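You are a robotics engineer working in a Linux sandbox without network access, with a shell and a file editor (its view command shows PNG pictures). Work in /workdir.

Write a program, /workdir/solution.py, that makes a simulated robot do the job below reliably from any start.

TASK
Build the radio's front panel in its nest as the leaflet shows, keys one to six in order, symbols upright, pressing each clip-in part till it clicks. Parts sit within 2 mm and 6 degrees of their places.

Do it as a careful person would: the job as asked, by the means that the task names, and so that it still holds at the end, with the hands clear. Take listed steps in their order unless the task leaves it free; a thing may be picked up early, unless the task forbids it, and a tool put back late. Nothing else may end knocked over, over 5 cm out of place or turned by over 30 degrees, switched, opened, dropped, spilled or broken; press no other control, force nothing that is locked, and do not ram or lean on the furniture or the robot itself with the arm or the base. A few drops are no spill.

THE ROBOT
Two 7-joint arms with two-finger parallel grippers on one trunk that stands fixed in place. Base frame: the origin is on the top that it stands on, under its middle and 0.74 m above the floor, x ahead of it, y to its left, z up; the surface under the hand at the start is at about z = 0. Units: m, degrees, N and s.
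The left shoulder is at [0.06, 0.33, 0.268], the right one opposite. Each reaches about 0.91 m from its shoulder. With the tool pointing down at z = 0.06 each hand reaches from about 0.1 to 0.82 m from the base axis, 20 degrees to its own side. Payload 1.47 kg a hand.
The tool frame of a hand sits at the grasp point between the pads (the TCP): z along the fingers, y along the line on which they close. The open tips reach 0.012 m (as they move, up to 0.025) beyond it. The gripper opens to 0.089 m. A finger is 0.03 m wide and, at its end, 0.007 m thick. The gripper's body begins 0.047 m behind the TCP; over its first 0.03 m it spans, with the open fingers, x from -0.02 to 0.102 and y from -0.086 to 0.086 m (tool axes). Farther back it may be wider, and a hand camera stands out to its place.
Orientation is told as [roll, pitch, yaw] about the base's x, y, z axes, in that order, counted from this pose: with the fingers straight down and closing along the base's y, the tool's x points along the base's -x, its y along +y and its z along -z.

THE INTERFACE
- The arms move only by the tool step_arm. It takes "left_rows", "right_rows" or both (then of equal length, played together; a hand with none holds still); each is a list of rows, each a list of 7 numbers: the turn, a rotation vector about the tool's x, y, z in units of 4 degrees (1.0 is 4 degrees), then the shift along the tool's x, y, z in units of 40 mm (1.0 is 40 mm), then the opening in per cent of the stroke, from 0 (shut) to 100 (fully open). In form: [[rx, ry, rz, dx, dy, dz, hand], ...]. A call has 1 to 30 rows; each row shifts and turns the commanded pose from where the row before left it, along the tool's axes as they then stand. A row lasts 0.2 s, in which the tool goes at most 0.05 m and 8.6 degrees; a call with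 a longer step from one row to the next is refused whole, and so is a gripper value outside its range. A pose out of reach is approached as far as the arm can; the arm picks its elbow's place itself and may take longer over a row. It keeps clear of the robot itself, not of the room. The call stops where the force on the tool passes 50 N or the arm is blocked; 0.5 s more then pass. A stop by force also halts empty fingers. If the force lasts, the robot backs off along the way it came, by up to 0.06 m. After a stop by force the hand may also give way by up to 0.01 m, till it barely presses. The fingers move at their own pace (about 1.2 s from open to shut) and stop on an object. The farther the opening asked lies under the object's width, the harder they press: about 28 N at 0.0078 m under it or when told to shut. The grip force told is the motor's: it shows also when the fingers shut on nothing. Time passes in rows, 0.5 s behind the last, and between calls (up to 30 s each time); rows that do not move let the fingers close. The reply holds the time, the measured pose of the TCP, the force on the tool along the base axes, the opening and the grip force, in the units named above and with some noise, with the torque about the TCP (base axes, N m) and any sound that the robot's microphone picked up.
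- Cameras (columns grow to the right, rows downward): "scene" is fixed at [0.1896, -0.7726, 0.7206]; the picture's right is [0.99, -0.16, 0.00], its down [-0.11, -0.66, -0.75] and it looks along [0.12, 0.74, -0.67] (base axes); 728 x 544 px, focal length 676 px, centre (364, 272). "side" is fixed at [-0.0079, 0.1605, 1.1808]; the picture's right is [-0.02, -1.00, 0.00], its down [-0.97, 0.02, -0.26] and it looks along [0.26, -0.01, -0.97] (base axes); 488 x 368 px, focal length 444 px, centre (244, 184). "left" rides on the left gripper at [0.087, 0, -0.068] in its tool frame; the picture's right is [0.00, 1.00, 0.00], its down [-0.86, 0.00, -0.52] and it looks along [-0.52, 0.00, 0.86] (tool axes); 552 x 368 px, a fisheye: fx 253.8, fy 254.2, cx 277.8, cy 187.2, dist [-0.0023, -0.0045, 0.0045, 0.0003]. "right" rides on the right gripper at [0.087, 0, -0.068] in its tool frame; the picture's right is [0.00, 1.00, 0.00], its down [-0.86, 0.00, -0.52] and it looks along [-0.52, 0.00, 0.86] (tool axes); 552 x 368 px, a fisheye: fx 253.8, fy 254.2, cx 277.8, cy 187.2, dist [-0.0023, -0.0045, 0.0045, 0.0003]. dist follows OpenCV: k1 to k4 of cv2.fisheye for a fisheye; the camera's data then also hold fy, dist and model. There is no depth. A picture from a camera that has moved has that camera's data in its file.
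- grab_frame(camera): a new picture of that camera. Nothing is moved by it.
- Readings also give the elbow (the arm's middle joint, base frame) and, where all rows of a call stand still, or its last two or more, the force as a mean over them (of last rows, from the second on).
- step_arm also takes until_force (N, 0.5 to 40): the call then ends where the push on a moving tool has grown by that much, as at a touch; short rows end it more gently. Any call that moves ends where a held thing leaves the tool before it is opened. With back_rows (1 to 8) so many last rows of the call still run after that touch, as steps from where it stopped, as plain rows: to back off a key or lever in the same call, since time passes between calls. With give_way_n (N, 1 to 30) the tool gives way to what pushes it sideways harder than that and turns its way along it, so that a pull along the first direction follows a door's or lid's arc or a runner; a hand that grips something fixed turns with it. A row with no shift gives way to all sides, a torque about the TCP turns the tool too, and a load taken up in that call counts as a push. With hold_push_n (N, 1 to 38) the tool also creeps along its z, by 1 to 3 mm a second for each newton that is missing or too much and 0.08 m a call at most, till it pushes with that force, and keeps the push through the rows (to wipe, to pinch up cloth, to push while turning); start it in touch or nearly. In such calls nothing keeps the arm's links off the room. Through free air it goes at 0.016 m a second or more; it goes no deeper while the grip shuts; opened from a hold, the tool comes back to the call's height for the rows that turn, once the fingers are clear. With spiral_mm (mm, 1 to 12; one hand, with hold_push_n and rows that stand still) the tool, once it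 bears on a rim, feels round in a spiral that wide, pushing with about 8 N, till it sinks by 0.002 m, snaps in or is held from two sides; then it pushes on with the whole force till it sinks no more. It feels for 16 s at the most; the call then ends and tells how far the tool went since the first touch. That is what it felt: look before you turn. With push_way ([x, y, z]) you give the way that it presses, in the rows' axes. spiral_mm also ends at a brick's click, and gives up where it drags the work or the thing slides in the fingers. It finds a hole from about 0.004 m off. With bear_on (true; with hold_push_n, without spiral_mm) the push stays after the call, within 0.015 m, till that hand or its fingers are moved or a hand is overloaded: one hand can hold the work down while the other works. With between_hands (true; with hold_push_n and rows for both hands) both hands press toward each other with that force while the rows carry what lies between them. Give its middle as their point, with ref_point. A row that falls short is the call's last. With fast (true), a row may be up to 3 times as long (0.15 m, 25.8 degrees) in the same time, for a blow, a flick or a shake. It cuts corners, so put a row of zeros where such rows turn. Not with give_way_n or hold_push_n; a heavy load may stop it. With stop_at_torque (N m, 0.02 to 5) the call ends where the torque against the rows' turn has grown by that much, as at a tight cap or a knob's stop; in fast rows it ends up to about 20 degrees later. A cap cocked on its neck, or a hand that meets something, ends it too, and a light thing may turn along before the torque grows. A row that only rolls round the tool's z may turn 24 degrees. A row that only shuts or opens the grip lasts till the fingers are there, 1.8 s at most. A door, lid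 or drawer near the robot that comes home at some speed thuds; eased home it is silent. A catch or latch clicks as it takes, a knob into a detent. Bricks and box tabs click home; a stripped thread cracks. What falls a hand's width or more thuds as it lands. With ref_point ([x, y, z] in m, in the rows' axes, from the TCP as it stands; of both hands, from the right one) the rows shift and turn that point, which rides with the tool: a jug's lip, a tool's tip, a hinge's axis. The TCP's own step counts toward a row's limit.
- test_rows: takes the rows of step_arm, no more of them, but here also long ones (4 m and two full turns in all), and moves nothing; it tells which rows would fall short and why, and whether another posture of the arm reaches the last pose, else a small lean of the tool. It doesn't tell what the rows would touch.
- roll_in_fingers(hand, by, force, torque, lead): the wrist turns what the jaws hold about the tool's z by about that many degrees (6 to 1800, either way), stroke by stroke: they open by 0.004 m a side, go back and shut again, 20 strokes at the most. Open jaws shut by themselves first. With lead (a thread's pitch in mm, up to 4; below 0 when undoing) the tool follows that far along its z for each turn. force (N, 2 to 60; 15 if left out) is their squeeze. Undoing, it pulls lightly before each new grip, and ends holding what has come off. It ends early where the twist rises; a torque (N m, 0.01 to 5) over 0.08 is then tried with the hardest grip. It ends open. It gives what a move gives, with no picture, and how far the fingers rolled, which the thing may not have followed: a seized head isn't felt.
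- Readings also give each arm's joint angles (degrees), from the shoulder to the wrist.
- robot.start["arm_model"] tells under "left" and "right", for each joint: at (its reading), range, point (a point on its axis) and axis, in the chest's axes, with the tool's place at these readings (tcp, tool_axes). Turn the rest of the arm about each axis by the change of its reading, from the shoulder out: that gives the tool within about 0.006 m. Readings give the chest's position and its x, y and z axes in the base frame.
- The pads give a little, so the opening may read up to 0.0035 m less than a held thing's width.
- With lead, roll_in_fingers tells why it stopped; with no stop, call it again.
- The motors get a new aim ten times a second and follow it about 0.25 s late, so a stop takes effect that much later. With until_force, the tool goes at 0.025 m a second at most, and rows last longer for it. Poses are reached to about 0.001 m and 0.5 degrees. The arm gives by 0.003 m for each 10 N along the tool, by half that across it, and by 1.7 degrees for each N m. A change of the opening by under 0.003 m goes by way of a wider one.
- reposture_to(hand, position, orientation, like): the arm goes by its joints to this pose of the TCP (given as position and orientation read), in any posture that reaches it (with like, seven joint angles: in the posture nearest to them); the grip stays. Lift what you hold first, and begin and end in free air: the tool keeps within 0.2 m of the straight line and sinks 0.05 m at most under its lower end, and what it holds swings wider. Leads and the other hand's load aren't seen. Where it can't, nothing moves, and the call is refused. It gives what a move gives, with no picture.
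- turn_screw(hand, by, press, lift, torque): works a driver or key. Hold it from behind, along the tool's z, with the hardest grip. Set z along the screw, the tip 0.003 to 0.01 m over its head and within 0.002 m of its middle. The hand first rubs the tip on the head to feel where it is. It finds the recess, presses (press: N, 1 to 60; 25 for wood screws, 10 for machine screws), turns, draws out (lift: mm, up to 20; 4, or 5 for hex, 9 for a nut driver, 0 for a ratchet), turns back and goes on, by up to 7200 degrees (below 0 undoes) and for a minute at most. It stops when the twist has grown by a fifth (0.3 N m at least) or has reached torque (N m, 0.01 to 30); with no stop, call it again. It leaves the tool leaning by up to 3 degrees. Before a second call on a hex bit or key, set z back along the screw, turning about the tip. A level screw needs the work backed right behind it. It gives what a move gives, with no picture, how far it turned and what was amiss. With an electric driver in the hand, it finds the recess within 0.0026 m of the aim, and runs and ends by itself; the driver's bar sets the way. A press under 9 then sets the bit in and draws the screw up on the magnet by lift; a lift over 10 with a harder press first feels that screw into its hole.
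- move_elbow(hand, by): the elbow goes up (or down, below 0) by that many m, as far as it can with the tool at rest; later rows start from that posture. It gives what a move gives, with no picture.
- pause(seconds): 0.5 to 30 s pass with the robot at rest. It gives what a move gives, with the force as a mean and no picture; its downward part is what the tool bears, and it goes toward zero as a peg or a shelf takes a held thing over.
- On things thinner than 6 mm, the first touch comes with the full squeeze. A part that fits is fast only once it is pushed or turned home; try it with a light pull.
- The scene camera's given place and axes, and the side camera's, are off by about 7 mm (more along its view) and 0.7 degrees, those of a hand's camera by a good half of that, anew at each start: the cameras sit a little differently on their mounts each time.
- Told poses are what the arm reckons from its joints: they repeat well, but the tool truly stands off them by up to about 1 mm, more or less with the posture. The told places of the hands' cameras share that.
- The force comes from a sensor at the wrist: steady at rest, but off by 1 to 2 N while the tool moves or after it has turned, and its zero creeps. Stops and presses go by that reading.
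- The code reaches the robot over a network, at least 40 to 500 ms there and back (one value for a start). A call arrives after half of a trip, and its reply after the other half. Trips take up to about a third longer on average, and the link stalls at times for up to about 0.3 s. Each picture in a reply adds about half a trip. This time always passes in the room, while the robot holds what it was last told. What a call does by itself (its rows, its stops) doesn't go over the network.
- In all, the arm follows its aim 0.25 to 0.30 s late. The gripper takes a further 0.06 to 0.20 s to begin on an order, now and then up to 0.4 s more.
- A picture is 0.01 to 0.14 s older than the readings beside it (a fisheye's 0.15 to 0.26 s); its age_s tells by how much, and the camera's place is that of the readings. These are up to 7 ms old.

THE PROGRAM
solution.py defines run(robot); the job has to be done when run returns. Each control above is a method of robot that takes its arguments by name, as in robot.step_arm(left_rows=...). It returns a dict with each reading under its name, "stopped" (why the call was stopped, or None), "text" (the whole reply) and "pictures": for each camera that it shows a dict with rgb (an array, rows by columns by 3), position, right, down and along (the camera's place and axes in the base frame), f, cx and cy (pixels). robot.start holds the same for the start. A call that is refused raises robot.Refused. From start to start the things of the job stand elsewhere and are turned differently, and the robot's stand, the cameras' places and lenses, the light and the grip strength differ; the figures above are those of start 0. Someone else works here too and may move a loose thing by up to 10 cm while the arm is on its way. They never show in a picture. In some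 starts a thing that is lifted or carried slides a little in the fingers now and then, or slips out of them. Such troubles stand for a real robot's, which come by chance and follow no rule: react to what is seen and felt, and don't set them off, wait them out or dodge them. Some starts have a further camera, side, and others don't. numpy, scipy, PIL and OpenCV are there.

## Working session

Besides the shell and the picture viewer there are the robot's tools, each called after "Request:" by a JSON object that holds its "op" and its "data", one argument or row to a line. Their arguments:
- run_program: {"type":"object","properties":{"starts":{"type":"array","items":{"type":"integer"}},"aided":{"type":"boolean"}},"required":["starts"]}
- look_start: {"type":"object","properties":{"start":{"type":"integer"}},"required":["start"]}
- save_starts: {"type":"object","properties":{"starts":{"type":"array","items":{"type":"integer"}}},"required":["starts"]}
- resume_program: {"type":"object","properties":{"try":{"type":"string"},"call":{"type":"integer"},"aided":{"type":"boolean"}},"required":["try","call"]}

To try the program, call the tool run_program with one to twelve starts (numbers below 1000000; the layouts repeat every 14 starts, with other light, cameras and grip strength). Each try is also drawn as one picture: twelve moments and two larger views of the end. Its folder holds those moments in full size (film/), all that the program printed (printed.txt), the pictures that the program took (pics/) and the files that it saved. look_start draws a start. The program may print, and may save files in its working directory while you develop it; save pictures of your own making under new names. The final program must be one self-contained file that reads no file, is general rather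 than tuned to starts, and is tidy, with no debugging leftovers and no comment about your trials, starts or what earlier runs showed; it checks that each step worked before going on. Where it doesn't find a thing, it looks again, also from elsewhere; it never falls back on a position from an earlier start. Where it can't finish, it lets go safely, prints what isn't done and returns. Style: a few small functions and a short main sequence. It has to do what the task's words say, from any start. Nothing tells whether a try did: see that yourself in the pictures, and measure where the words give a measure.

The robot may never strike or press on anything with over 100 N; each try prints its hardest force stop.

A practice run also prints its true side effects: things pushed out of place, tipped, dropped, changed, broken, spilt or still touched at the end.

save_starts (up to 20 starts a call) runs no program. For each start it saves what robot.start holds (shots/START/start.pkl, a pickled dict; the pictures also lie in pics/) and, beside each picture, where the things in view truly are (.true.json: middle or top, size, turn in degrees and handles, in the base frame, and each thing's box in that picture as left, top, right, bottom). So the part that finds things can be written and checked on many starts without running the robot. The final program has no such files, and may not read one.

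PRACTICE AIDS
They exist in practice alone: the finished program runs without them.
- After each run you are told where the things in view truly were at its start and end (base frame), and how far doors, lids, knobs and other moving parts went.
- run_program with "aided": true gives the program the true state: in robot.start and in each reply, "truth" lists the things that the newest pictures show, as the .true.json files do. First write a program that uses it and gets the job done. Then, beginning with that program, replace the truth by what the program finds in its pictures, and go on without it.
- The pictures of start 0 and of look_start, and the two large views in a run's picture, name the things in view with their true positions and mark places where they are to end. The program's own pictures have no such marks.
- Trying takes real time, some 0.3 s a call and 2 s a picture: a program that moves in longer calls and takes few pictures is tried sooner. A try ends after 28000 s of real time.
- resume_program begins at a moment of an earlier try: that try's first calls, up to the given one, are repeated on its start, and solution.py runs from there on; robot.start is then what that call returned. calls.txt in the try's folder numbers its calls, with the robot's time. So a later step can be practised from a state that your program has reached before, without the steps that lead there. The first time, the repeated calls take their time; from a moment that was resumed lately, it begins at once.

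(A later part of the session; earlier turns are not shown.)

```bash
cd /workdir && cat src/h_*.py
```

```text
# ---------------------------------------------------------------- handling

SLACK = 0.01  # the fingers open this much wider than a part


@dataclass
class Hold:
    """A way to hold a part."""

    tool: np.ndarray  # the tool's pose in the part's frame
    width: float
    cost: float
    fits: bool        # whether the part can be seated from it


def holds(part, T):
    """The ways to take the part from above as it lies at T.  On a tipped part, they best lean toward its top."""
    face = FACES[(T @ FACES)[:, 2, 2].argmax()]
    upright = face[2, 2] > 0.5
    sides = (part.size[0], part.across) if upright else abs(part.size @ face[:3, :3])
    origin = pose(*np.multiply(part.tips, MM)) if upright else pose(*part.middle) @ face @ pose(z=(2 - sides[2] / 2) * MM)
    yaws = ANY_WAY if upright and part.turns == ANY_WAY else (0, 90, 180, 270)
    for yaw, pitch, shift in grid(yaws, (0, -15, 15, -30, 30), (0,) if yaws == ANY_WAY else (0, -0.3, 0.3)):
        length, width = sides[1::-1] if yaw % 180 else sides[:2]
        fits = upright and width == part.across and not (shift and part.clips)
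        corner = np.sign(pitch) * part.size[2] * (0.8 - abs(pitch) / 75) * MM  # where the fingers' lower corner goes
        tips = origin @ pose(yaw=yaw) @ pose(shift * np.clip(length, 30, 130) * MM + corner)
        tips[0, 3] -= origin[0, 3] if upright and not fits else 0
        tool = tips @ turn(pitch=pitch) @ pose(-0.015 * np.sign(pitch), 0, fingertip(width * MM)) @ DOWN
        lean = abs(pitch) / part.size[2]
        if upright:
            cost = 10 * lean + 10 * abs(shift) + 20 * (not fits)
        else:
            cost = 2 * lean + (5 - length / 10) * abs(shift) - 400 * max(apply(tool, (0.03, 0, -0.06))[2], 0)
        if width < 70:
            yield Hold(tool, width * MM, cost, fits)


def levelled(part, T):
    """The pose to grasp a part in that leans sideways on the bench: level, and as low as its lower edge."""
    if tilt(T) > 25 or apply(T, outline(part.shape))[:, 2].min() > 0.003:
        return T
    tips = pose(*np.multiply(part.tips, MM))
    return pose(z=-abs(T[2, 1]) * part.across / 2 * MM) @ T @ tips @ turn(roll=-np.degrees(T[2, 1])) @ inv(tips)


def footprint(width, doubt, behind):
    """Points in the tool frame that the fingers take up, this far behind their tips, on either side of a part."""
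    beside = width / 2 + np.linspace(0.002, 0.014 + doubt / 2 + 0.4 * behind, 7)
    return grid(np.linspace(-0.015, 0.015, 9), np.r_[-beside, beside], [fingertip(width) - behind])


def bite(part, hold):
    """The area, in square mm, over which each pad lies on the part."""
    spots = apply(inv(hold.tool), grid(*(np.linspace(-0.47, 0.47, 15) * side * MM for side in part.size)) + part.middle)
    return np.mean((abs(spots[:, 0]) < 0.015) & (spots[:, 2] < fingertip(hold.width))) * np.prod(part.size) * MM / hold.width


def roomy_holds(cell, view, part, T):
    """The holds, raised so that the fingers clear the bench and the panel, and dearer where other things are in their way."""
    level = levelled(part, T)
    choices = list(holds(part, level))
    fingers = np.array([[apply(level @ hold.tool, footprint(hold.width, cell.doubt, behind)) for hold in choices]
                        for behind in (0, 0.006, 0.012, 0.02)])
    feet = fingers[0]
    clutter = np.mean(sample(view.features[..., 0], view.project(feet)) * view.sees(feet, [(part.shape, T), *cell.scene]), 1)
    rises = np.max([heights(cell.built, layer) - layer[..., 2] for layer in fingers], (0, 2), initial=0)
    choices = [replace(hold, tool=inv(level) @ pose(z=rise) @ level @ hold.tool) for hold, rise in zip(choices, rises)]
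    bites = np.array([bite(part, hold) for hold in choices])
    extras = 25 * ramp(clutter, 0.03, 0.15) + 40 * clutter + 5000 * rises * (1 + 2 * ramp(bites, 90, 20))
    return [replace(hold, cost=hold.cost + extra) for hold, extra in zip(choices, extras)]


def seatings(cell, arm, part, hold):
    """The ways to bring the part, so held, to its seat, and the tool's poses over it and when it is home."""
    homes = part.seats(arm.nest) @ hold.tool
    above = pose(z=CARRY - part.seat[2] * MM) @ homes
    return cell.reach(above, pose(z=part.entry * MM) @ homes, 0, hold.width, [arm]), above, homes


def lifted(tool, height):
    """Where the tool comes to by going up a little, and then back along its fingers to this height."""
    return pose(z=0.025) @ tool @ pose(z=(height - 0.025) / min(tool[2, 2], -0.7))


def hover(cell, part, T, choices, height):
    """Bring a hand over the part.  Gives the arm and the hold that it is ready for; after failures, it tries other holds."""
    tools = levelled(part, T) @ [hold.tool for hold in choices]
    costs = cell.random.normal([hold.cost for hold in choices], 4 * cell.retries)
    for bump in cell.bumps:
        costs += 15 * (norm((tools - bump)[:, :3, 3], axis=1) < 0.02) * (abs(tools[:, :3, 1] @ bump[:3, 1]) > 0.9)
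    above = np.array([lifted(tool, height) for tool in tools])
    ways = cell.reach(above, pose(z=0.002) @ tools, costs, choices[0].width + SLACK, cell.arms)
    ways = ((arm, i, q) for arm, i, q in ways if not choices[i].fits or seatings(cell, arm, part, choices[i])[0])
    arm, index = cell.approach(ways, above)
    arm.grip(choices[index].width + SLACK + cell.doubt)
    return arm, choices[index]


def pick(cell, part, T, choices):
    """Take the part up with one of these holds.  Gives the arm that has it and how it holds it."""
    height = max(CARRY - apply(T, outline(part.shape))[:, 2].min(), 0.035)
    arm, hold = hover(cell, part, T, choices, height)
    now, share = (T, 1) if cell.mislaid else refine([arm.picture()], part.shape, T, ON_BENCH, scene=cell.built)
    note(" hover", now @ pose(*part.middle), share, arm.side, hold.tool @ DOWN, hold.cost, hold.fits, part=part)
    if share < 0.45 or norm(now[:3, 3] - T[:3, 3]) > 0.004:
        cell.review(T[:3, 3], extent(part.shape) + STRAY)
        raise Trouble("it has been moved")
    now = now @ inv(T) @ levelled(part, T)
    target = now @ hold.tool
    arm.slide(pose(z=0.025) @ target)
    arm.push(max(0.025, arm.tool[2, 3] - target[2, 3] - MM), 4, 0.003)
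    if arm.tool[2, 3] > target[2, 3] + (2 + 3 * cell.mislaid - min(part.tips[2], 0)) * MM:
        cell.bumps.append(target)
        arm.slide(pose(z=0.025) @ target, lifted(target, height))
        raise Trouble("the fingers met something")
    arm.grip(max(hold.width - part.squeeze * MM - cell.doubt, 0))
    cell.map.forget(T[:3, 3], 0.012 + extent(part.shape))
    tool = inv(now) @ arm.tool
    tool[:3, 3] -= tool[:3, 1] * (tool[:3, 1] @ (tool[:3, 3] - hold.tool[:3, 3]))  # the fingers centre the part
    arm.carry(part, tool)
    arm.slide(pose(z=0.025) @ target, lifted(target, height))
    return arm, replace(hold, tool=tool)


def drag(cell, part, T):
    """With shut fingers on its top, draw a part that can't be taken where it lies into the open."""
    levels, radius = apply(T, outline(part.shape))[:, 2], extent(part.shape) + 0.02
    foot, top = (np.r_[apply(T, part.middle)[:2], z] for z in (levels.min(), levels.max()))
    away = cell.map.way_out(foot, radius, cell.built)
    tools = np.array([pose(*top, away + yaw) @ turn(pitch=pitch) @ pose(z=fingertip(0) + 0.01) @ DOWN
                      for yaw, pitch in grid((0, 90, 180, 270), (0, -20, 20))])
    above = np.array([lifted(tool, 0.06) for tool in tools])
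    arm, index = cell.approach(cell.reach(above, tools, tilt(tools @ DOWN), 0, cell.arms), above)
    arm.grip(0)
    if not arm.slide(tools[index], pace=0.005, until_force=4) and arm.push(top[2] + 0.009, 3):
        shift = 0.55 * radius * pose(yaw=away)[:3, 0] @ arm.tool[:3, :3]
        arm.rub([(0, 0, 0, *shift / 0.4)] * 10, hold_push_n=4)
    arm.slide(lifted(arm.aim, 0.07))
    cell.review(top, extent(part.shape) + 0.06)


def let_go(arm, opening):
    """Open the fingers and draw them away."""
    arm.load = []
    arm.grip(opening)
    back = arm.aim @ pose(z=min(arm.aim[2, 3] - CLEAR, -0.02))
    arm.slide(back, pose(z=max(CLEAR - back[2, 3], 0)) @ back)


def hand_over(cell, giver, part, hold):
    """Let the other hand take a tipped part by its top, if it has room to.  Gives the arm that then has it, and its hold."""
    def room(choice):
        a, b = hand_balls(choice.width + SLACK / 2), hand_balls(hold.width)
        return ball_gaps(np.c_[apply(inv(hold.tool) @ choice.tool, a[:, :3]), a[:, 3]], b).min()

    taker, back = giver.other, pose(z=-0.07)
    new = max(holds(part, np.eye(4)), key=lambda choice: min(room(choice), 0.02) - 1e-4 * choice.cost * (1 + tilt(choice.tool @ DOWN)))
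    note(" room", room(new), new.tool @ DOWN)
    if room(new) < 0.005:
        return giver, hold
    poses = np.array([twist([*cell.random.uniform((0.25, -0.15, 0.16), (0.45, 0.15, 0.3)), *spin])
                      for spin in Rotation.random(1500, cell.random).as_rotvec()])
    poses = poses[np.maximum((poses @ hold.tool)[:, 2, 2], (poses @ new.tool)[:, 2, 2]) < 0.25]
    takes = {i: q for _, i, q in cell.reach(poses @ new.tool @ back, poses @ new.tool, 0, new.width, [taker])[::-1]}
    ways = ((arm, i, q) for arm, i, q in cell.reach(poses @ hold.tool, poses @ hold.tool, 0, hold.width, [giver])
            if i in takes and ball_gaps(taker.balls(takes[i][0]), giver.balls(q)).min() > 0.03)
    _, index = cell.approach(ways, poses @ hold.tool)
    taker.grip(new.width + SLACK)
    taker.travel(takes[index][0], poses[index] @ new.tool @ back)
    taker.slide(poses[index] @ new.tool, pace=0.005, until_force=4)
    note(" taker", inv(poses[index] @ new.tool) @ taker.tool)
    if norm((inv(poses[index] @ new.tool) @ taker.tool)[:3, 3]) > 0.002:
        taker.slide(taker.aim @ back)
        return giver, hold
    taker.grip(max(new.width - part.squeeze * MM, 0))
    giver.load = []
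    giver.grip(hold.width + SLACK)
    giver.slide(giver.aim @ back)
    taker.carry(part, new.tool)
    return taker, new


def put_down(cell, arm, part, hold):
    """Put the held part on a clear place, as nearly upright as the hand can hold it there; failing that, straight down."""
    def resting(pitch):
        tool, hand = turn(pitch=pitch) @ DOWN, hand_balls(hold.width + SLACK)
        lying = tool @ inv(hold.tool)
        lowest = apply(lying, outline(part.shape))[:, 2].min()
        fall = max(lowest - min(apply(tool, hand[:, :3])[:, 2] - hand[:, 3]), 0)
        return tilt(lying) + 3000 * fall, pose(*-apply(lying, part.middle)[:2], fall - lowest) @ tool

    _, rest = min(map(resting, (0, 15, -15, 30, -30, 45, -45, 55, -55)), key=lambda way: way[0])
    places, costs = cell.map.clearings(max(extent(part.shape) + 0.025, 0.07))
    tools = np.array([pose(*place[:2], 0, yaw) @ rest for place in places for yaw in range(0, 360, 45)])
    outward = (tools[:, :3, 3] - arm.chain.shoulder)[:, :2]
    averted = np.sum((tools @ inv(hold.tool))[:, :2, 2] * outward, 1) / norm(outward, axis=1)  # its top had best face the arm
    ways = cell.reach(pose(z=CARRY) @ tools, pose(z=0.002) @ tools, 500 * np.repeat(costs, 8) + 6 * averted, hold.width, [arm])
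    try:
        arm.slide(pose(z=0.025) @ tools[cell.approach(ways, pose(z=CARRY) @ tools)[1]])
    except Trouble:
        cell.mislaid = True
    arm.push(arm.tool[2, 3] - rest[2, 3] + 0.002, 3, 0.002)
    place = apply(arm.tool @ inv(hold.tool), part.middle)
    let_go(arm, max(hold.width, arm.gap) + SLACK)
    note(" put down", place, tilt(rest @ inv(hold.tool)), part=part)
    cell.review(place, extent(part.shape) + 0.05)


def press_home(arm, home, clicks):
    """Press ever harder on a part that is nearly home, till one more click is heard.  Tells whether it was."""
    for force in (15, 21, 28):
        if arm.cell.sounds.count("snap") == clicks and arm.tool[2, 3] < home[2, 3] + 0.0045:
            arm.push(0.016, force)
            note(" more", inv(home) @ arm.tool, force, arm.cell.sounds[-12:])
    return arm.cell.sounds.count("snap") > clicks


def lower(arm, part, home):
    """Bring the part down to its seat and, if it clips in, press till it clicks.  Tells whether it is home."""
    entry, clicks = pose(z=part.entry * MM) @ home, arm.cell.sounds.count("snap")
    if arm.slide(pose(z=0.004) @ entry, pace=0.005, until_force=6):
        return False
    arm.slide(entry)
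    arm.push(part.entry * MM + 0.006, 9 if part.clips else 3)
    note(" down", (arm.tool - home)[:3, 3] * 1000, part=part)
    if not part.clips:
        return arm.tool[2, 3] < home[2, 3] + max(part.fall + 1.5, 4) * MM
    if not press_home(arm, home, clicks):
        arm.rub(np.zeros((10, 6)), spiral_mm=3, hold_push_n=12)
        note(" spiral", (arm.tool - home)[:3, 3] * 1000, part=part)
    return press_home(arm, home, clicks)


def seat(cell, arm, part, hold):
    """Carry the held part to its seat, bring it home and let it go."""
    ways, above, homes = seatings(cell, arm, part, hold)
    _, index = cell.approach(ways, above)
    home = lower(arm, part, homes[index])
    if not home and arm.tool[2, 3] > homes[index][2, 3] + 0.001:
        arm.slide(above[index])
        cell.mislaid = True  # its twin may be in the way
        raise Trouble("it does not go into its seat")
    let_go(arm, hold.width + 0.0036)
    if part.fall or not home:
        tamp(cell, part)


def tamp(cell, part):
    """With shut fingers, press a part in its seat till it clicks, or rub it about till it lies flat."""
    top = part.seats(cell.nest)[0] @ pose(0, part.tips[1] * MM, part.size[2] * MM + fingertip(0))
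    homes = np.array([top @ pose(yaw=yaw) @ DOWN for yaw in (0, 90, 180, 270)])
    above = pose(z=CLEAR - top[2, 3]) @ homes
    arm, index = cell.approach(cell.reach(above, homes, np.array([3, 0, 3, 0]) * part.clips, 0, cell.arms), above)
    arm.grip(0)
    for along, across in [(0, 0)] if part.clips else [(4, 4), (9, 6), (17, 8), (0, 0)]:
        arm.slide(pose(z=0.016) @ homes[index])
        arm.push(0.02, 3)
        note(" feel", part.name, arm.tool[2, 3] - top[2, 3], part=part)
        if arm.tool[2, 3] < top[2, 3] + 0.001 or not along:
            break
        corners = MM * np.array([(0, 0), (0, across), (0, -across), (0, 0), (along, 0), (-along, 0), (0, 0)])
        corners = corners @ (inv(top) @ homes[index])[:2, :2]
        arm.rub([(0, 0, 0, *leg / 0.16, 0) for leg in np.diff(corners, axis=0) for _ in range(4)], hold_push_n=4)
    if part.clips:
        press_home(arm, top, cell.sounds.count("snap"))
    cell.mislaid = abs(arm.tool[2, 3] - top[2, 3]) > 0.002
    arm.slide(above[index])
    if cell.mislaid:
        raise Trouble(f"the {part.name} does not lie in its seat")


# ---------------------------------------------------------------- the job

def set_up(cell):
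    """Find the nest and the leaflet, and learn how the hands' cameras sit."""
    cell.furnish(find_nest(cell))
    for arm in cell.arms:
        arm.grip(0.03)
    for arm in cell.arms:
        calibrate(cell, arm)
    cell.furnish(cell.arms[0].nest, find_leaflet(cell))


def nearly_home(cell, part, T):
    """Whether the part lies so near its seat that pressing or rubbing it will do."""
    errors = inv(part.seats(cell.nest)) @ T
    near = norm(errors[:, :2, 3] / ((0.015, 0.007) if part.fall else 0.003), axis=1) < 1
    return part.shape is not RING and any(near & (norm(rotvec(errors), axis=1) < 0.2))


def attempt(cell, part):
    """Find a part, take it and seat it.  One that can't be seated as it is held is put down afresh."""
    T, view = find(cell, part)
    cell.sightings.append(apply(T, part.middle))
    if nearly_home(cell, part, T) and cell.retries % 3 < 2:
        return tamp(cell, part)
    choices = roomy_holds(cell, view, part, T)
    if cell.setbacks % 2 and (cell.retries > 1 or min(hold.cost for hold in choices) > 100):
        drag(cell, part, T)
        raise Trouble("it is hemmed in")
    arm, hold = pick(cell, part, T, choices)
    try:
        if tilt(T) > 60:
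            arm, hold = hand_over(cell, arm, part, hold)
        if not hold.fits:
            raise Trouble("it lies awkwardly")
        seat(cell, arm, part, hold)
    finally:
        if len(arm.load):
            put_down(cell, arm, part, hold)


def fit(cell, part):
    """Fit a part, starting over after each setback."""
    for cell.setbacks in range(12):
        cell.fallen = cell.setbacks >= (1 if cell.fallen else 3)
        try:
            note("== " + part.name)
            attempt(cell, part)
            note(" done", part=part)
            return cell.built.append((part.shape, part.seats(cell.nest)[0]))
        except Trouble as trouble:
            note("TROUBLE", trouble, part=part)
            print(f"{part.name}: {trouble}")
    raise Trouble(f"the {part.name} could not be fitted")


def secure(cell, fitted):
    """If a click is missing or a clip has popped, press on the fitted parts, those near the last one first."""
    def all_fast():
        return cell.sounds.count("snap") - cell.sounds.count("pop") >= len(clipped)

    clipped = sorted((part for part in fitted if part.clips), key=lambda part: norm(np.subtract(part.seat, fitted[-1].seat)))
    for part in clipped:
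        if not all_fast():
            tamp(cell, part)
    if not all_fast():
        print(f"{fitted[-1].name}: a click is missing, though every part has been pressed home")
    cell.sounds = "snap" * len(clipped)


def run(robot):
    cell, fitted = Cell(robot), []
    try:
        set_up(cell)
        for part in PARTS:
            fit(cell, part)
            secure(cell, [*fitted, part])
            fitted.append(part)
        print("The front panel is built.")
    except Trouble as trouble:
        print(f"Stopped, as {trouble}.  Not done: {', '.join(part.name for part in PARTS[len(fitted):])}.")
    for arm in cell.arms if cell.map else ():
        with suppress(Trouble):
            arm.give_way(np.r_[cell.nest[:3, 3], 0.16])
```

```bash
cd /workdir && md5sum solution.py && ls -d runs/*288 && R=$(ls -d runs/*288) && ls $R | head -20 && cat $R/printed.txt | head -40 && sed -n 295,350p $R/calls.txt | cut -c1-220
```

```text
f6cc186f28af50a4cb368451d2c8a791  solution.py
runs/035_start288
calls.txt
film
film.png
pics
printed.txt
solution.py
slot trim: it is not in the fingers
slot trim: it is hemmed in
slot trim: no hand can get there
slot trim: it is hemmed in
slot trim: no hand can get there
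slot trim: it is hemmed in
slot trim: no hand can get there
slot trim: it is hemmed in
slot trim: no hand can get there
slot trim: it is hemmed in
slot trim: no hand can get there
slot trim: it is hemmed in
Stopped, as the slot trim could not be fitted.  Not done: slot trim, left ring, right ring, left knob, right knob.
295 558.3 s reposture_to
296 559.5 s pause
297 559.7 s grab_frame
298 563.3 s reposture_to
299 564.4 s step_arm
300 565.6 s pause
301 565.8 s grab_frame
302 567.5 s step_arm
303 570.0 s step_arm
304 571.3 s step_arm
305 573.2 s step_arm
306 574.6 s reposture_to
307 575.9 s step_arm
308 578.5 s reposture_to
309 579.7 s pause
310 579.9 s grab_frame
311 582.5 s reposture_to
312 583.8 s pause
313 584.0 s grab_frame
314 587.0 s reposture_to
315 588.2 s pause
316 588.4 s grab_frame
317 592.0 s reposture_to
318 593.2 s pause
319 593.4 s grab_frame
320 602.4 s reposture_to
321 603.6 s pause
322 603.8 s grab_frame
323 607.5 s reposture_to
324 608.8 s pause
325 609.0 s grab_frame
326 614.4 s reposture_to
327 615.6 s pause
328 615.8 s grab_frame
329 619.0 s reposture_to
330 620.3 s pause
331 620.5 s grab_frame
332 623.1 s reposture_to
333 624.3 s pause
334 624.5 s grab_frame
335 630.6 s reposture_to
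336 632.0 s step_arm
337 635.3 s step_arm
338 638.1 s step_arm
339 640.9 s step_arm
340 642.8 s step_arm
341 645.6 s reposture_to
342 646.8 s pause
343 647.0 s grab_frame
344 651.9 s reposture_to
345 653.0 s pause
346 653.2 s grab_frame
347 658.4 s reposture_to
348 659.6 s pause
349 659.7 s grab_frame
350 665.0 s reposture_to
```

```bash
cd /workdir && cat src/g_find.py && cat x_common.py && cat mk.sh && cat src/z_dev.py
```

```text
# ---------------------------------------------------------------- finding things

ON_BENCH, FREE = (3, 3, 0, 0, 0, 15), (3, 3, 3, 8, 8, 8)  # how a found pose may still be off: mm and degrees


def spot_nest(view):
    """The nest's pose, found by its green board, and how well it fits the picture."""
    green = cv2.morphologyEx(np.uint8(view.features[..., 3] > 0.5), cv2.MORPH_CLOSE, np.ones((7, 7)))
    _, _, stats, centres = cv2.connectedComponentsWithStats(green)
    fits = [(None, 0)]
    for i in 1 + np.argsort(-stats[1:, cv2.CC_STAT_AREA])[:2]:
        ray = view.camera[:3, :3] @ view.rays(centres[i])
        if ray[2] < -0.3 and stats[i, cv2.CC_STAT_AREA] > 500:
            middle = view.eye + ray * (0.022 - view.eye[2]) / ray[2]
            fits.append(match(view, NEST, [pose(yaw=yaw) for yaw in range(0, 360, 6)], middle, 0.08, 0.004))
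    return max(fits, key=lambda fit: fit[1])


def find_nest(cell):
    """Look for the nest from where the hands are, then from higher up and with the cameras turned."""
    for yaw in (0, -40, 80, 40, -160):
        for arm in cell.arms if yaw else ():
            arm.slide(pose(-0.02, 0, 0.03) @ arm.tool @ pose(yaw=yaw), until_force=8)
        views = [arm.picture() for arm in cell.arms]
        (nest, score), view = max(zip(map(spot_nest, views), views), key=lambda fit: fit[0][1])
        note("nest", nest, score)
        if score > 0.79:
            return refine([view], NEST, nest, (10, 10, 0, 0, 0, 5), (6, 4, 3, 2))[0]
    raise Trouble("the nest is not to be seen")


def survey(cell, frame, distance):
    """Views of a place from four sides."""
    return [cell.look(frame[:3, 3], distance, frame[:3, :3] @ (x, y, 1)) for x, y in ((1, 0), (0, 1), (-1, 0), (0, -1))]


def calibrate(cell, arm):
    """Find, from four sides, both where the nest is for this arm and how its camera sits on the hand."""
    def nest(x):
        return cell.nest @ twist([x[0], x[1], 0, 0, 0, x[2]])

    views = []
    for distance in (0.19, 0.24):
        views += [cell.look(apply(cell.nest, (0.06 * x, 0, 0.025)), distance, cell.nest[:3, :3] @ (x, y, 5), [arm])
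                  for x, y in ((1, 1), (-1, 1), (-1, -1), (1, -1))]
        seen = np.array([match(view, NEST, [pose(yaw=heading(cell.nest[:3, 0]))], cell.nest[:3, 3], 0.03, 0.003)[0][:3, 3] for view in views])
        shift = np.mean([(seen.mean(0) - at) @ view.camera[:3, :3] for at, view in zip(seen, views)], 0)
        x, share = fit_edges(views, NEST, lambda x: [inv(view.camera @ twist(x[3:])) @ nest(x) for view in views],
                             np.array([0.02, 0.02, 0.05, 0.004, 0.004, 0.007, 0.009, 0.009, 0.009]), (8, 6, 5, 4, 3, 2, 1.5),
                             start=np.r_[apply(inv(cell.nest), seen.mean(0)), shift, 0, 0, 0])
        note("calibrate " + arm.side, nest(x), x[3:] * 1000, share)
        if share > 0.6:
            arm.nest, arm.mount = nest(x), arm.mount @ twist(x[3:])
            return
    raise Trouble("the nest does not look as it should")


def find_leaflet(cell):
    """The pose of the leaflet's face, by its lower edge, or None."""
    poses = [pose(yaw=heading(cell.nest[:3, 0]) + yaw) @ LEAFLET_LEAN for yaw in np.arange(-21, 22, 1.5)]
    for x in (0, -0.15, 0.15):
        foot = apply(cell.nest, (x, 0.22, 0))
        leaflet, score = match(cell.look(foot, 0.4, cell.nest[:3, :3] @ (0, -0.55, 1)), LEAFLET, poses, foot, 0.2, 0.004)
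        note("leaflet", inv(cell.nest) @ leaflet, score)
        if score > 0.8:
            return leaflet
    return None


def glance(cell, view, part, at):
    """The pose near this place at which the view looks most like the part, and how much so, from 0 to 1."""
    size = extent(part.shape)
    fineness = np.clip(size / 25, 0.001, 0.004)
    return match(view, part.shape, part.poses(fineness, cell.fallen), at, 0.012 + 0.15 * size, fineness, cell.scene)


def locate(cell, view, part, T):
    """The exact pose near T, and the share of the part's edges that are found there."""
    starts = grid([0], range(0, 180, 30)) if part.symbol else grid((0, -0.04, 0.04), (0, 180))
    return max((refine([view], part.shape, T @ pose(shift * part.size[0] * MM, yaw=yaw), ON_BENCH, scene=cell.scene)
                for shift, yaw in starts), key=lambda fit: fit[1])


def read_key(view, part, T):
    """How well this key's symbol fits the key at T, how well any other does, and its pose."""
    guesses = read_symbol(view, T, [key for key in PARTS if key.shape is part.shape])
    mine = next(guess for guess in guesses if guess[1] is part)
    return mine[0], next(guess[0] for guess in guesses if guess is not mine), mine[2]


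def best_guess(cell, part, visited):
    """How well the pictures so far show the part where it most likely is, and that place."""
    guesses = [(0, None)]
    for at, view in cell.map.hints(part.shape, part.poses(0.005, cell.fallen)):
        T, score = glance(cell, view, part, at)
        if part.symbol and score > 0.5:
            mine, rival, _ = read_key(view, part, locate(cell, view, part, T)[0])
            note("    symbol", mine, rival)
            legible = ramp(max(mine, rival), 0.5, 0.85)
            score += legible * (0.1 + np.clip(4 * (mine - rival), -0.4, 0.3))
        note("    examine", T, score)
        if all(norm(T[:2, 3] - place[:2]) > 0.008 + 0.4 * extent(part.shape) for place in visited):
            guesses.append((score, apply(T, part.middle)))
        if guesses[-1][0] > (1.1 if part.symbol else 0.85):
            break
    return max(guesses, key=lambda guess: guess[0])


def study(cell, part, rough):
    """Look from all sides at what lies about at this pose.  Gives the part's pose, however it lies, or None."""
    def judged(T):
        T, share = refine(views, part.shape, T, FREE, scene=cell.built)
        view = max(views, key=lambda view: facing(view, T))
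        mine, rival, read = read_key(view, part, T) if part.symbol and tilt(T) < 110 else (0, 0, T)
        looks = share * marking(view, part, T) if part.symbol or part.shape in (TRIM, KNOB) else 0
        looks -= np.mean([mismatch(view, part.shape, T) for view in views])
        note("    variant", T, share, mine, rival, looks)
        return share + looks + 0.05 * T[2, 2], share, mine, rival, read if mine > 0.7 else T

    frame = pose(*apply(rough, part.middle), heading(rough[:3, abs(rough[2, :3]).argmin()]))
    views = survey(cell, frame, 0.14 + 0.6 * extent(part.shape))
    poses, cover = hunt(views, part, frame, [0.008 + 0.15 * extent(part.shape)] * 2, cell.built, cell.random)
    if part.shape is KNOB and cell.mislaid:  # black on black, its colours don't show how it leans
        poses = [pose(*apply(poses[0], part.middle), yaw) @ turn(pitch=pitch) @ pose(*-part.middle)
                 for yaw, pitch in grid(range(0, 360, 60), (15, 50, 90, 150))]
    _, share, mine, rival, T = max(map(judged, [*poses, rough]), key=lambda verdict: verdict[0])
    note(" study", T @ pose(*part.middle), cover, share, mine, rival, part=part)
    twins = [apply(seat, part.middle) for shape, seat in cell.built if shape is part.shape]
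    fitted = any(norm(twin - apply(T, part.middle)) < 0.0135 for twin in twins)
    other_key = part.symbol and tilt(T) < 45 and mine < max(0.7, rival - 0.04)
    enough = max(0.38, 1.11 - 2 * cover - 0.11 * min(cell.setbacks, 4))
    return T if share > enough and not fitted and not other_key else None


def search_nest(cell, part):
    """Look whether the part has fallen on the nest.  Gives its pose, or None."""
    frame = cell.nest @ pose(z=0.03)
    views, explained = survey(cell, frame, 0.26), list(cell.built)
    for _ in range(np.clip(cell.setbacks, 1, 3)):
        poses, cover = hunt(views, part, frame, (0.14, 0.085), explained, cell.random)
        note(" nest search", poses[0] @ pose(*part.middle), cover, part=part)
        if cover > (0.17 if cell.setbacks < 2 else 0.1) and (T := study(cell, part, min(poses, key=tilt))) is not None:
            return T
        explained.append((part.shape, poses[0]))
    return None


def close_view(cell, part, at):
    return cell.look(at, 0.12 + 0.6 * extent(part.shape))


def inspect(cell, part, view, at, promise):
    """Examine, in a close view, a place that looked so promising.  Gives the part's pose there, or None."""
    T, _ = glance(cell, view, part, at)
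    T, score = glance(cell, view, part, apply(T, part.middle))
    cell.map.forget(at, extent(part.shape) + 0.005)
    cell.map.add(view, cell.scene)
    T, share = locate(cell, view, part, T)
    mine, rival, T = read_key(view, part, T) if part.symbol else (1, 0, T)
    note(" close", T, score, share, mine, rival, part=part)
    if score < (0.55 if cell.fallen else 0.7) or rival > max(0.78, mine + 0.04):
        if score < min(promise, 0.85) - 0.15:
            cell.review(at, extent(part.shape) + STRAY)
        return None
    if 2 * score + share > 2.2 and mine > 0.78 and part.shape is not GUIDE and tilt(T) < 1 and not cell.fallen:
        return T
    return study(cell, part, T)


def find(cell, part):
    """The part's pose, and a close view that shows it."""
    cell.fallen |= cell.mislaid
    if cell.mislaid and (T := search_nest(cell, part)) is not None:
        return T, close_view(cell, part, apply(T, part.middle))
    visited, cell.mislaid = [], False
    for _ in range(25):
        (score, at), (unseen, blank) = best_guess(cell, part, visited), cell.map.blank()
        note(" guess", score, at, unseen, blank)
        with suppress(NoWay):
            if score > 0.55 + min(0.4 * unseen, 0.2) or (at is not None and not unseen):
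                visited.append(at)
                view = close_view(cell, part, at)
                if (T := inspect(cell, part, view, at, score)) is not None:
                    return T, view
            elif unseen:
                cell.map.dismiss(blank)
                cell.look(blank, 0.33)
            else:
                break
    cell.map.forget(cell.nest[:3, 3], np.inf)
    cell.mislaid = True
    raise Trouble("it is not to be seen")



def dev_cell(robot,nest=pose(0.287,0.170,0,-90),leaf=pose(0.069,0.185,0,-1)):
    cell=Cell(robot); cell.furnish(nest,nest@leaf@LEAFLET_LEAN)
    for a in cell.arms: a.nest=nest
    return cell
def tru(word): return [(t['centre'],t['yaw'],t['tilt'],t['foot_top_z']) for t in _DEV['truth'] if word in t['name']]
def rep(tag,arm,word): print(tag,_DEV['n'],arm.tool[:3,3]*1000,arm.reading('contact_force'),arm.gap,arm.reading('grasp_force'),arm.cell.state.get('heard'),(arm.cell.state['stopped'] or '')[12:60],tru(word))
#!/bin/sh
cd /workdir; cat src/[a-h]_*.py src/z_dev.py "$@" > solution.py


# ---- dev wrapper (not part of the final program)
import pickle as _pk, time as _time, traceback as _tb, resource as _res
np.set_printoptions(suppress=True, precision=2, linewidth=220); import warnings; warnings.filterwarnings("ignore", "Gimbal")
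_DEV = dict(log=[], n=0, truth=[], t=0, cell=None, out=None, t0=_time.time())
_NAMES = {"light guide": "guide", "display": "display", "power key": "power", "eject key": "eject", "bezel": "bezel", "slot trim": "trim",
          "left ring": "ring", "right ring": "ring", "left knob": "fascia knob", "right knob": "fascia knob",
          **{f"key {i + 1}": w for i, w in enumerate("one two three four five six".split())}}


def _fmt(x):
    if isinstance(x, np.ndarray) and x.shape == (4, 4):
        return "<%.1f %.1f %.1f | %.1f %.1f %.1f>" % (*x[:3, 3] * 1000, *Rotation.from_matrix(x[:3, :3]).as_euler("xyz", degrees=True))
    if isinstance(x, (float, np.floating)):
        return "%.3f" % x
    return str(x)


def _w(s):
    if _DEV["out"] is None:
        _DEV["out"] = open("notes.txt", "w")
    _DEV["out"].write(s + "\n"); _DEV["out"].flush()


def note(tag, *a, part=None):
    s = f"{_DEV['t']:.0f}s #{_DEV['n']} {tag} " + " ".join(map(_fmt, a))
    if part is not None:
        s += "".join(f"  TRUE {np.array(t['centre']) * 1000} {t['yaw']} {t['tilt']}" for t in _DEV["truth"] if _NAMES[part.name] in t["name"])
    _w(s)


class _Spy:
    def __init__(s, robot):
        s.r, s.start, s.Refused = robot, robot.start, robot.Refused
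        s.last = robot.start

    def __getattr__(s, name):
        def f(**k):
            _DEV["n"] += 1
            if _res.getrusage(0).ru_maxrss > (580000 if __name__ != "__main__" else 900000) or _time.time() - _DEV["t0"] > 4000:
                raise RuntimeError(f"watchdog: {_res.getrusage(0).ru_maxrss // 1000} MB, {_time.time() - _DEV['t0']:.0f} s")
            try:
                d = getattr(s.r, name)(**k)
            except s.r.Refused as e:
                _DEV["n"] -= 1
                note("REFUSED", name, str(e)[:100], k.get("hand"), np.array(k.get("like", 0)), s.last["left_joint angles"], s.last["right_joint angles"]); raise
            _DEV["t"] = d.get("t", _DEV["t"]); _DEV["truth"] = d.get("truth", _DEV["truth"])
            if name == "grab_frame":
                p = dict(d["pictures"][k["camera"]]); p["rgb"] = cv2.imencode(".png", p["rgb"])[1]
                _pk.dump((k["camera"], p, {a: b for a, b in s.last.items() if a not in ("pictures", "text")}, d.get("truth")), open("v%04d.pkl" % _DEV["n"], "wb"))
            else:
                s.last = d
                side = k.get("hand") or ("left" if "left_rows" in k else "right" if "right_rows" in k else None)
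                if side:
                    _w(f"      . #{_DEV['n']} {d['t']} {name[:4]} {side[0]} {np.array(d[side + '_position']) * 1000} {d[side + '_orientation']} F{d[side + '_contact_force']} g{d[side + '_finger_gap'] * 1000:.1f}/{d[side + '_grasp_force']} {(d['stopped'] or '')[:110]} {d.get('heard') or ''}")
            _DEV["log"].append((_DEV["n"], name, k, {a: b for a, b in d.items() if a not in ("pictures", "text")}))
            return d
        return f


_run = run
_cell_init = Cell.__init__
def _ci(self, robot):
    _DEV["cell"] = self; _cell_init(self, robot)
Cell.__init__ = _ci


def run(robot):
    try:
        globals().get("dev_main", _run)(_Spy(robot))
    except Exception:
        _w(_tb.format_exc()); print(_tb.format_exc()[-900:])
    c = _DEV["cell"]
    _pk.dump(dict(log=_DEV["log"], start={a: b for a, b in robot.start.items() if a != "pictures"},
                  grasps=_DEV.get("grasps"), cal={a.side: (a.mount, getattr(a, "nest", None)) for a in c.arms}, scene=[T for _, T in c.scene]), open("log.pkl", "wb"))
    print("dev: robot time", _DEV["t"], "real", round(_time.time() - _DEV["t0"]), "cpu", round(_time.process_time()), "MB", _res.getrusage(0).ru_maxrss // 1000)
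```

```bash
cd /workdir && R=runs/035_start288 && ls $R/pics | wc -l && ls $R/pics | head -8 && grep -n grab_frame $R/calls.txt | awk '{print NR, $1}' | tr '\n' ' ' | cut -c1-1500; ls $R/film; cat dv.py
```

```text
238
000_left.json
000_left.png
000_right.json
000_right.png
000_scene.json
000_scene.png
000_side.json
000_side.png
1 2:2 2 4:4 3 9:9 4 12:12 5 15:15 6 18:18 7 22:22 8 25:25 9 28:28 10 31:31 11 34:34 12 37:37 13 40:40 14 45:45 15 48:48 16 51:51 17 54:54 18 57:57 19 61:61 20 69:69 21 72:72 22 75:75 23 78:78 24 81:81 25 84:84 26 88:88 27 107:107 28 111:111 29 125:125 30 128:128 31 131:131 32 135:135 33 149:149 34 153:153 35 167:167 36 171:171 37 186:186 38 190:190 39 206:206 40 210:210 41 224:224 42 228:228 43 242:242 44 246:246 45 261:261 46 265:265 47 280:280 48 284:284 49 297:297 50 301:301 51 310:310 52 313:313 53 316:316 54 319:319 55 322:322 56 325:325 57 328:328 58 331:331 59 334:334 60 343:343 61 346:346 62 349:349 63 352:352 64 355:355 65 358:358 66 361:361 67 364:364 68 367:367 69 370:370 70 373:373 71 382:382 72 385:385 73 388:388 74 391:391 75 394:394 76 397:397 77 400:400 78 403:403 79 406:406 80 409:409 81 412:412 82 421:421 83 424:424 84 427:427 85 430:430 86 433:433 87 436:436 88 439:439 89 442:442 90 445:445 91 448:448 92 451:451 93 460:460 94 463:463 95 467:467 96 470:470 97 473:473 98 476:476 99 479:479 100 482:482 101 485:485 102 488:488 103 491:491 104 500:500 105 503:503 106 506:506 107 509:509 108 512:512 109 515:515 110 518:518 111 521:521 112 524:524 113 527:527 114 530:530 115 539:539 
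00_0s.png
01_39s.png
02_78s.png
03_116s.png
04_167s.png
05_239s.png
06_372s.png
07_517s.png
08_675s.png
09_798s.png
10_948s.png
11_1079s.png
"dev helpers"
import glob,pickle,time,os,json,sys
for _f in sorted(glob.glob('/workdir/src/[a-h]_*.py')): exec(compile(open(_f).read(),_f,'exec'))
from vis import sheet,NOM
np.set_printoptions(suppress=True,precision=2,linewidth=220)
def toolof(d,s):
    T=pose(*d[s+'_position']); T[:3,:3]=Rotation.from_euler('xyz',d[s+'_orientation'],degrees=True).as_matrix(); return T@DOWN
def lv(f):
    d,l=pickle.load(open(f,'rb')); s=list(d['pictures'])[0]; return View(d['pictures'][s],toolof(l,s),NOM.copy(),l[s+'_finger_gap'],np.zeros((0,4)))
def sv(n,s):
    d=pickle.load(open(f'shots/{n}/start.pkl','rb')); return View(d['pictures'][s],toolof(d,s),NOM.copy(),d[s+'_finger_gap'],np.zeros((0,4)))
def over(v,things,z=2,crop=True,scene=(),gamma=0.8,found=False,text=None,pad=25):
    im=cv2.resize((255*(np.clip(v.rgb,0,255)/255)**gamma).astype(np.uint8)[...,::-1],None,fx=z,fy=z,interpolation=cv2.INTER_CUBIC); A=[]
    for shape,T in things:
        p,q,n,w=v.edges(shape,inv(v.camera)@T,1.5,scene)
        u=np.round((v.project(apply(T,p))+.5)*z-.5).astype(int); im[u[:,1],u[:,0]]=(0,0,255); A.append(u)
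        if found: u=np.round((q[w>0]+.5)*z-.5).astype(int); im[u[:,1],u[:,0]]=(0,255,0)
    A=np.vstack(A) if A else []
    if crop and len(A): a=np.maximum(A.min(0)-pad,0); b=A.max(0)+pad; im=im[a[1]:b[1],a[0]:b[0]].copy()
    if text: cv2.putText(im,text,(2,12),0,0.4,(0,255,255))
    return im
def xyy(T): return np.r_[T[:3,3]*1000,heading(T[:3,0])]
STARTS=sorted(int(x) for x in os.listdir('/workdir/shots'))
def rv(d,n,mount=None):
    "view n of a recorded run"
    s,p,l,tr=pickle.load(open(f'{d}/v{n:04d}.pkl','rb')); p['rgb']=cv2.imdecode(p['rgb'],1)
    if mount is None: mount=pickle.load(open(f'{d}/log.pkl','rb'))['cal'][s][0] if os.path.exists(f'{d}/log.pkl') else CAMERA
    v=View(p,toolof(l,s),mount,l[s+'_finger_gap'],np.zeros((0,4))); v.raw=p['rgb']; v.truth=tr; v.state=l; v.side=s; return v
def note(*a,**k): pass
class Rec:
    "a recorded run: cell at any call, views with body"
    class Refused(Exception): pass
    def __init__(s,d):
        s.dir=d if '/' in d else glob.glob(f'/workdir/runs/{d}*')[0]; s.L=pickle.load(open(s.dir+'/log.pkl','rb')); s.start=s.L['start']; s.log={n:(a,k,r) for n,a,k,r in s.L['log']}
        s.cell=Cell(s); s.cell.furnish(*s.L['scene'][:2]); s.pics=sorted(int(f[-8:-4]) for f in glob.glob(s.dir+'/v*.pkl'))
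        for a in s.cell.arms: a.mount,a.nest=s.L['cal'][a.side]
    def at(s,n):
        while n and 'left_position' not in s.log[n][2]: n-=1
        s.cell.state=s.log[n][2] if n else s.start; return s.cell
    def view(s,n):
        side=s.log[n][1]['camera']; c=s.at(n); a=c.arms[side=='right']; v=rv(s.dir,n,a.mount)
        v.body=np.vstack([c.stand,a.balls()[0,:len(ARM_BALLS)],*a.other.balls()]); return v
import re
def mounts(d):
    "calibration from notes"
    out={}
    for l in open(f'/workdir/runs/{d}/notes.txt'):
        if ' calibrate ' in l:
            side=l.split()[3]; x=np.array(re.findall(r'-?\d+\.?\d*',l[l.index('<'):]),float)
            out[side]=(CAMERA@twist(x[6:12]/1000),pose(*x[:3]/1000,x[5]))
    return out
def views(d,a,b):
    m=mounts(d); out=[]
    for f in sorted(glob.glob(f'/workdir/runs/{d}/v*.pkl')):
        n=int(f[-8:-4])
        if a<=n<=b:
            v=rv(f'/workdir/runs/{d}',n,CAMERA); v.mount,v.nest=m[v.side]; v.n=n; out.append(v)
    return out
def crop(v,at,r,z=3,gamma=0.8,text=None):
    u=v.project(np.array(at)); im=cv2.getRectSubPix(v.raw,(2*r,2*r),tuple(map(float,u))); im=cv2.resize(np.uint8(255*(im/255)**gamma)[...,::-1],None,fx=z,fy=z,interpolation=cv2.INTER_CUBIC)
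    cv2.putText(im,text or str(v.n),(2,12),0,0.4,(0,255,255)); return im
```

```bash
cd /workdir && R=runs/035_start288 && ls $R/pics | grep -E '^0(49|5[0-9]|6[0-1])_.*png' && python3 - <<'E'
import cv2,glob,numpy as np
R='runs/035_start288/pics'
ims=[]
for n in (49,51,54,55,59,60):
    f=glob.glob(f'{R}/{n:03d}_*.png')[0]; im=cv2.imread(f); cv2.putText(im,str(n),(4,16),0,0.6,(0,255,255)); ims.append(im)
cv2.imwrite('/tmp/a.png',np.vstack([np.hstack(ims[:3]),np.hstack(ims[3:])]))
E
```

```text
051_left.png
058_right.pngTraceback (most recent call last):
  File "<stdin>", line 5, in <module>
IndexError: list index out of range
```

View /tmp/a.png

```text
The path /tmp/a.png does not exist. Please provide a valid path.
```

```bash
cd /workdir && R=runs/035_start288 && ls $R/pics | grep png | tr '\n' ' '
```

```text
000_left.png 000_right.png 000_scene.png 000_side.png 002_left.png 004_right.png 011_left.png 015_left.png 019_left.png 023_left.png 028_right.png 032_right.png 035_right.png 039_right.png 043_left.png 047_right.png 051_left.png 058_right.png 062_right.png 066_right.png 070_right.png 074_right.png 079_right.png 089_right.png 093_right.png 097_right.png 100_right.png 104_right.png 107_right.png 112_right.png 134_right.png 139_right.png 155_right.png 158_right.png 162_right.png 166_right.png 182_right.png 186_right.png 202_right.png 206_right.png 222_right.png 227_right.png 244_right.png 248_right.png 264_right.png 268_right.png 283_right.png 287_right.png 303_right.png 308_right.png 324_right.png 328_right.png 342_right.png 346_right.png 356_right.png 359_right.png 362_right.png 365_right.png 368_right.png 372_right.png 375_right.png 378_right.png 381_right.png 391_right.png 394_right.png 397_right.png 400_right.png 403_right.png 407_right.png 410_right.png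 413_right.png 416_right.png 419_right.png 422_right.png 432_right.png 435_right.png 438_right.png 441_right.png 445_right.png 448_right.png 451_right.png 454_right.png 457_right.png 460_right.png 464_right.png 473_right.png 476_right.png 479_right.png 482_right.png 486_right.png 489_right.png 492_right.png 495_right.png 498_right.png 501_right.png 504_right.png 514_right.png 517_right.png 521_right.png 524_right.png 527_right.png 530_right.png 534_right.png 537_right.png 540_right.png 543_right.png 546_right.png 555_right.png 559_right.png 562_right.png 565_right.png 568_right.png 571_right.png 574_right.png 577_right.png 580_right.png 583_right.png 587_right.png 596_right.png 
```

```bash
cd /workdir && python3 - <<'E'
import cv2,glob,numpy as np
R='runs/035_start288/pics'
fs=[f for f in sorted(glob.glob(R+'/*.png')) if '/000_' not in f]
ims=[]
for n in (49,51,54,55,59,60):
    f=fs[n-1]; im=cv2.imread(f); cv2.putText(im,str(n)+' '+f[-14:],(4,16),0,0.6,(0,255,255)); ims.append(im)
cv2.imwrite('/tmp/a.png',np.vstack([np.hstack(ims[:3]),np.hstack(ims[3:])]))
E
```

```text
(no output)
```

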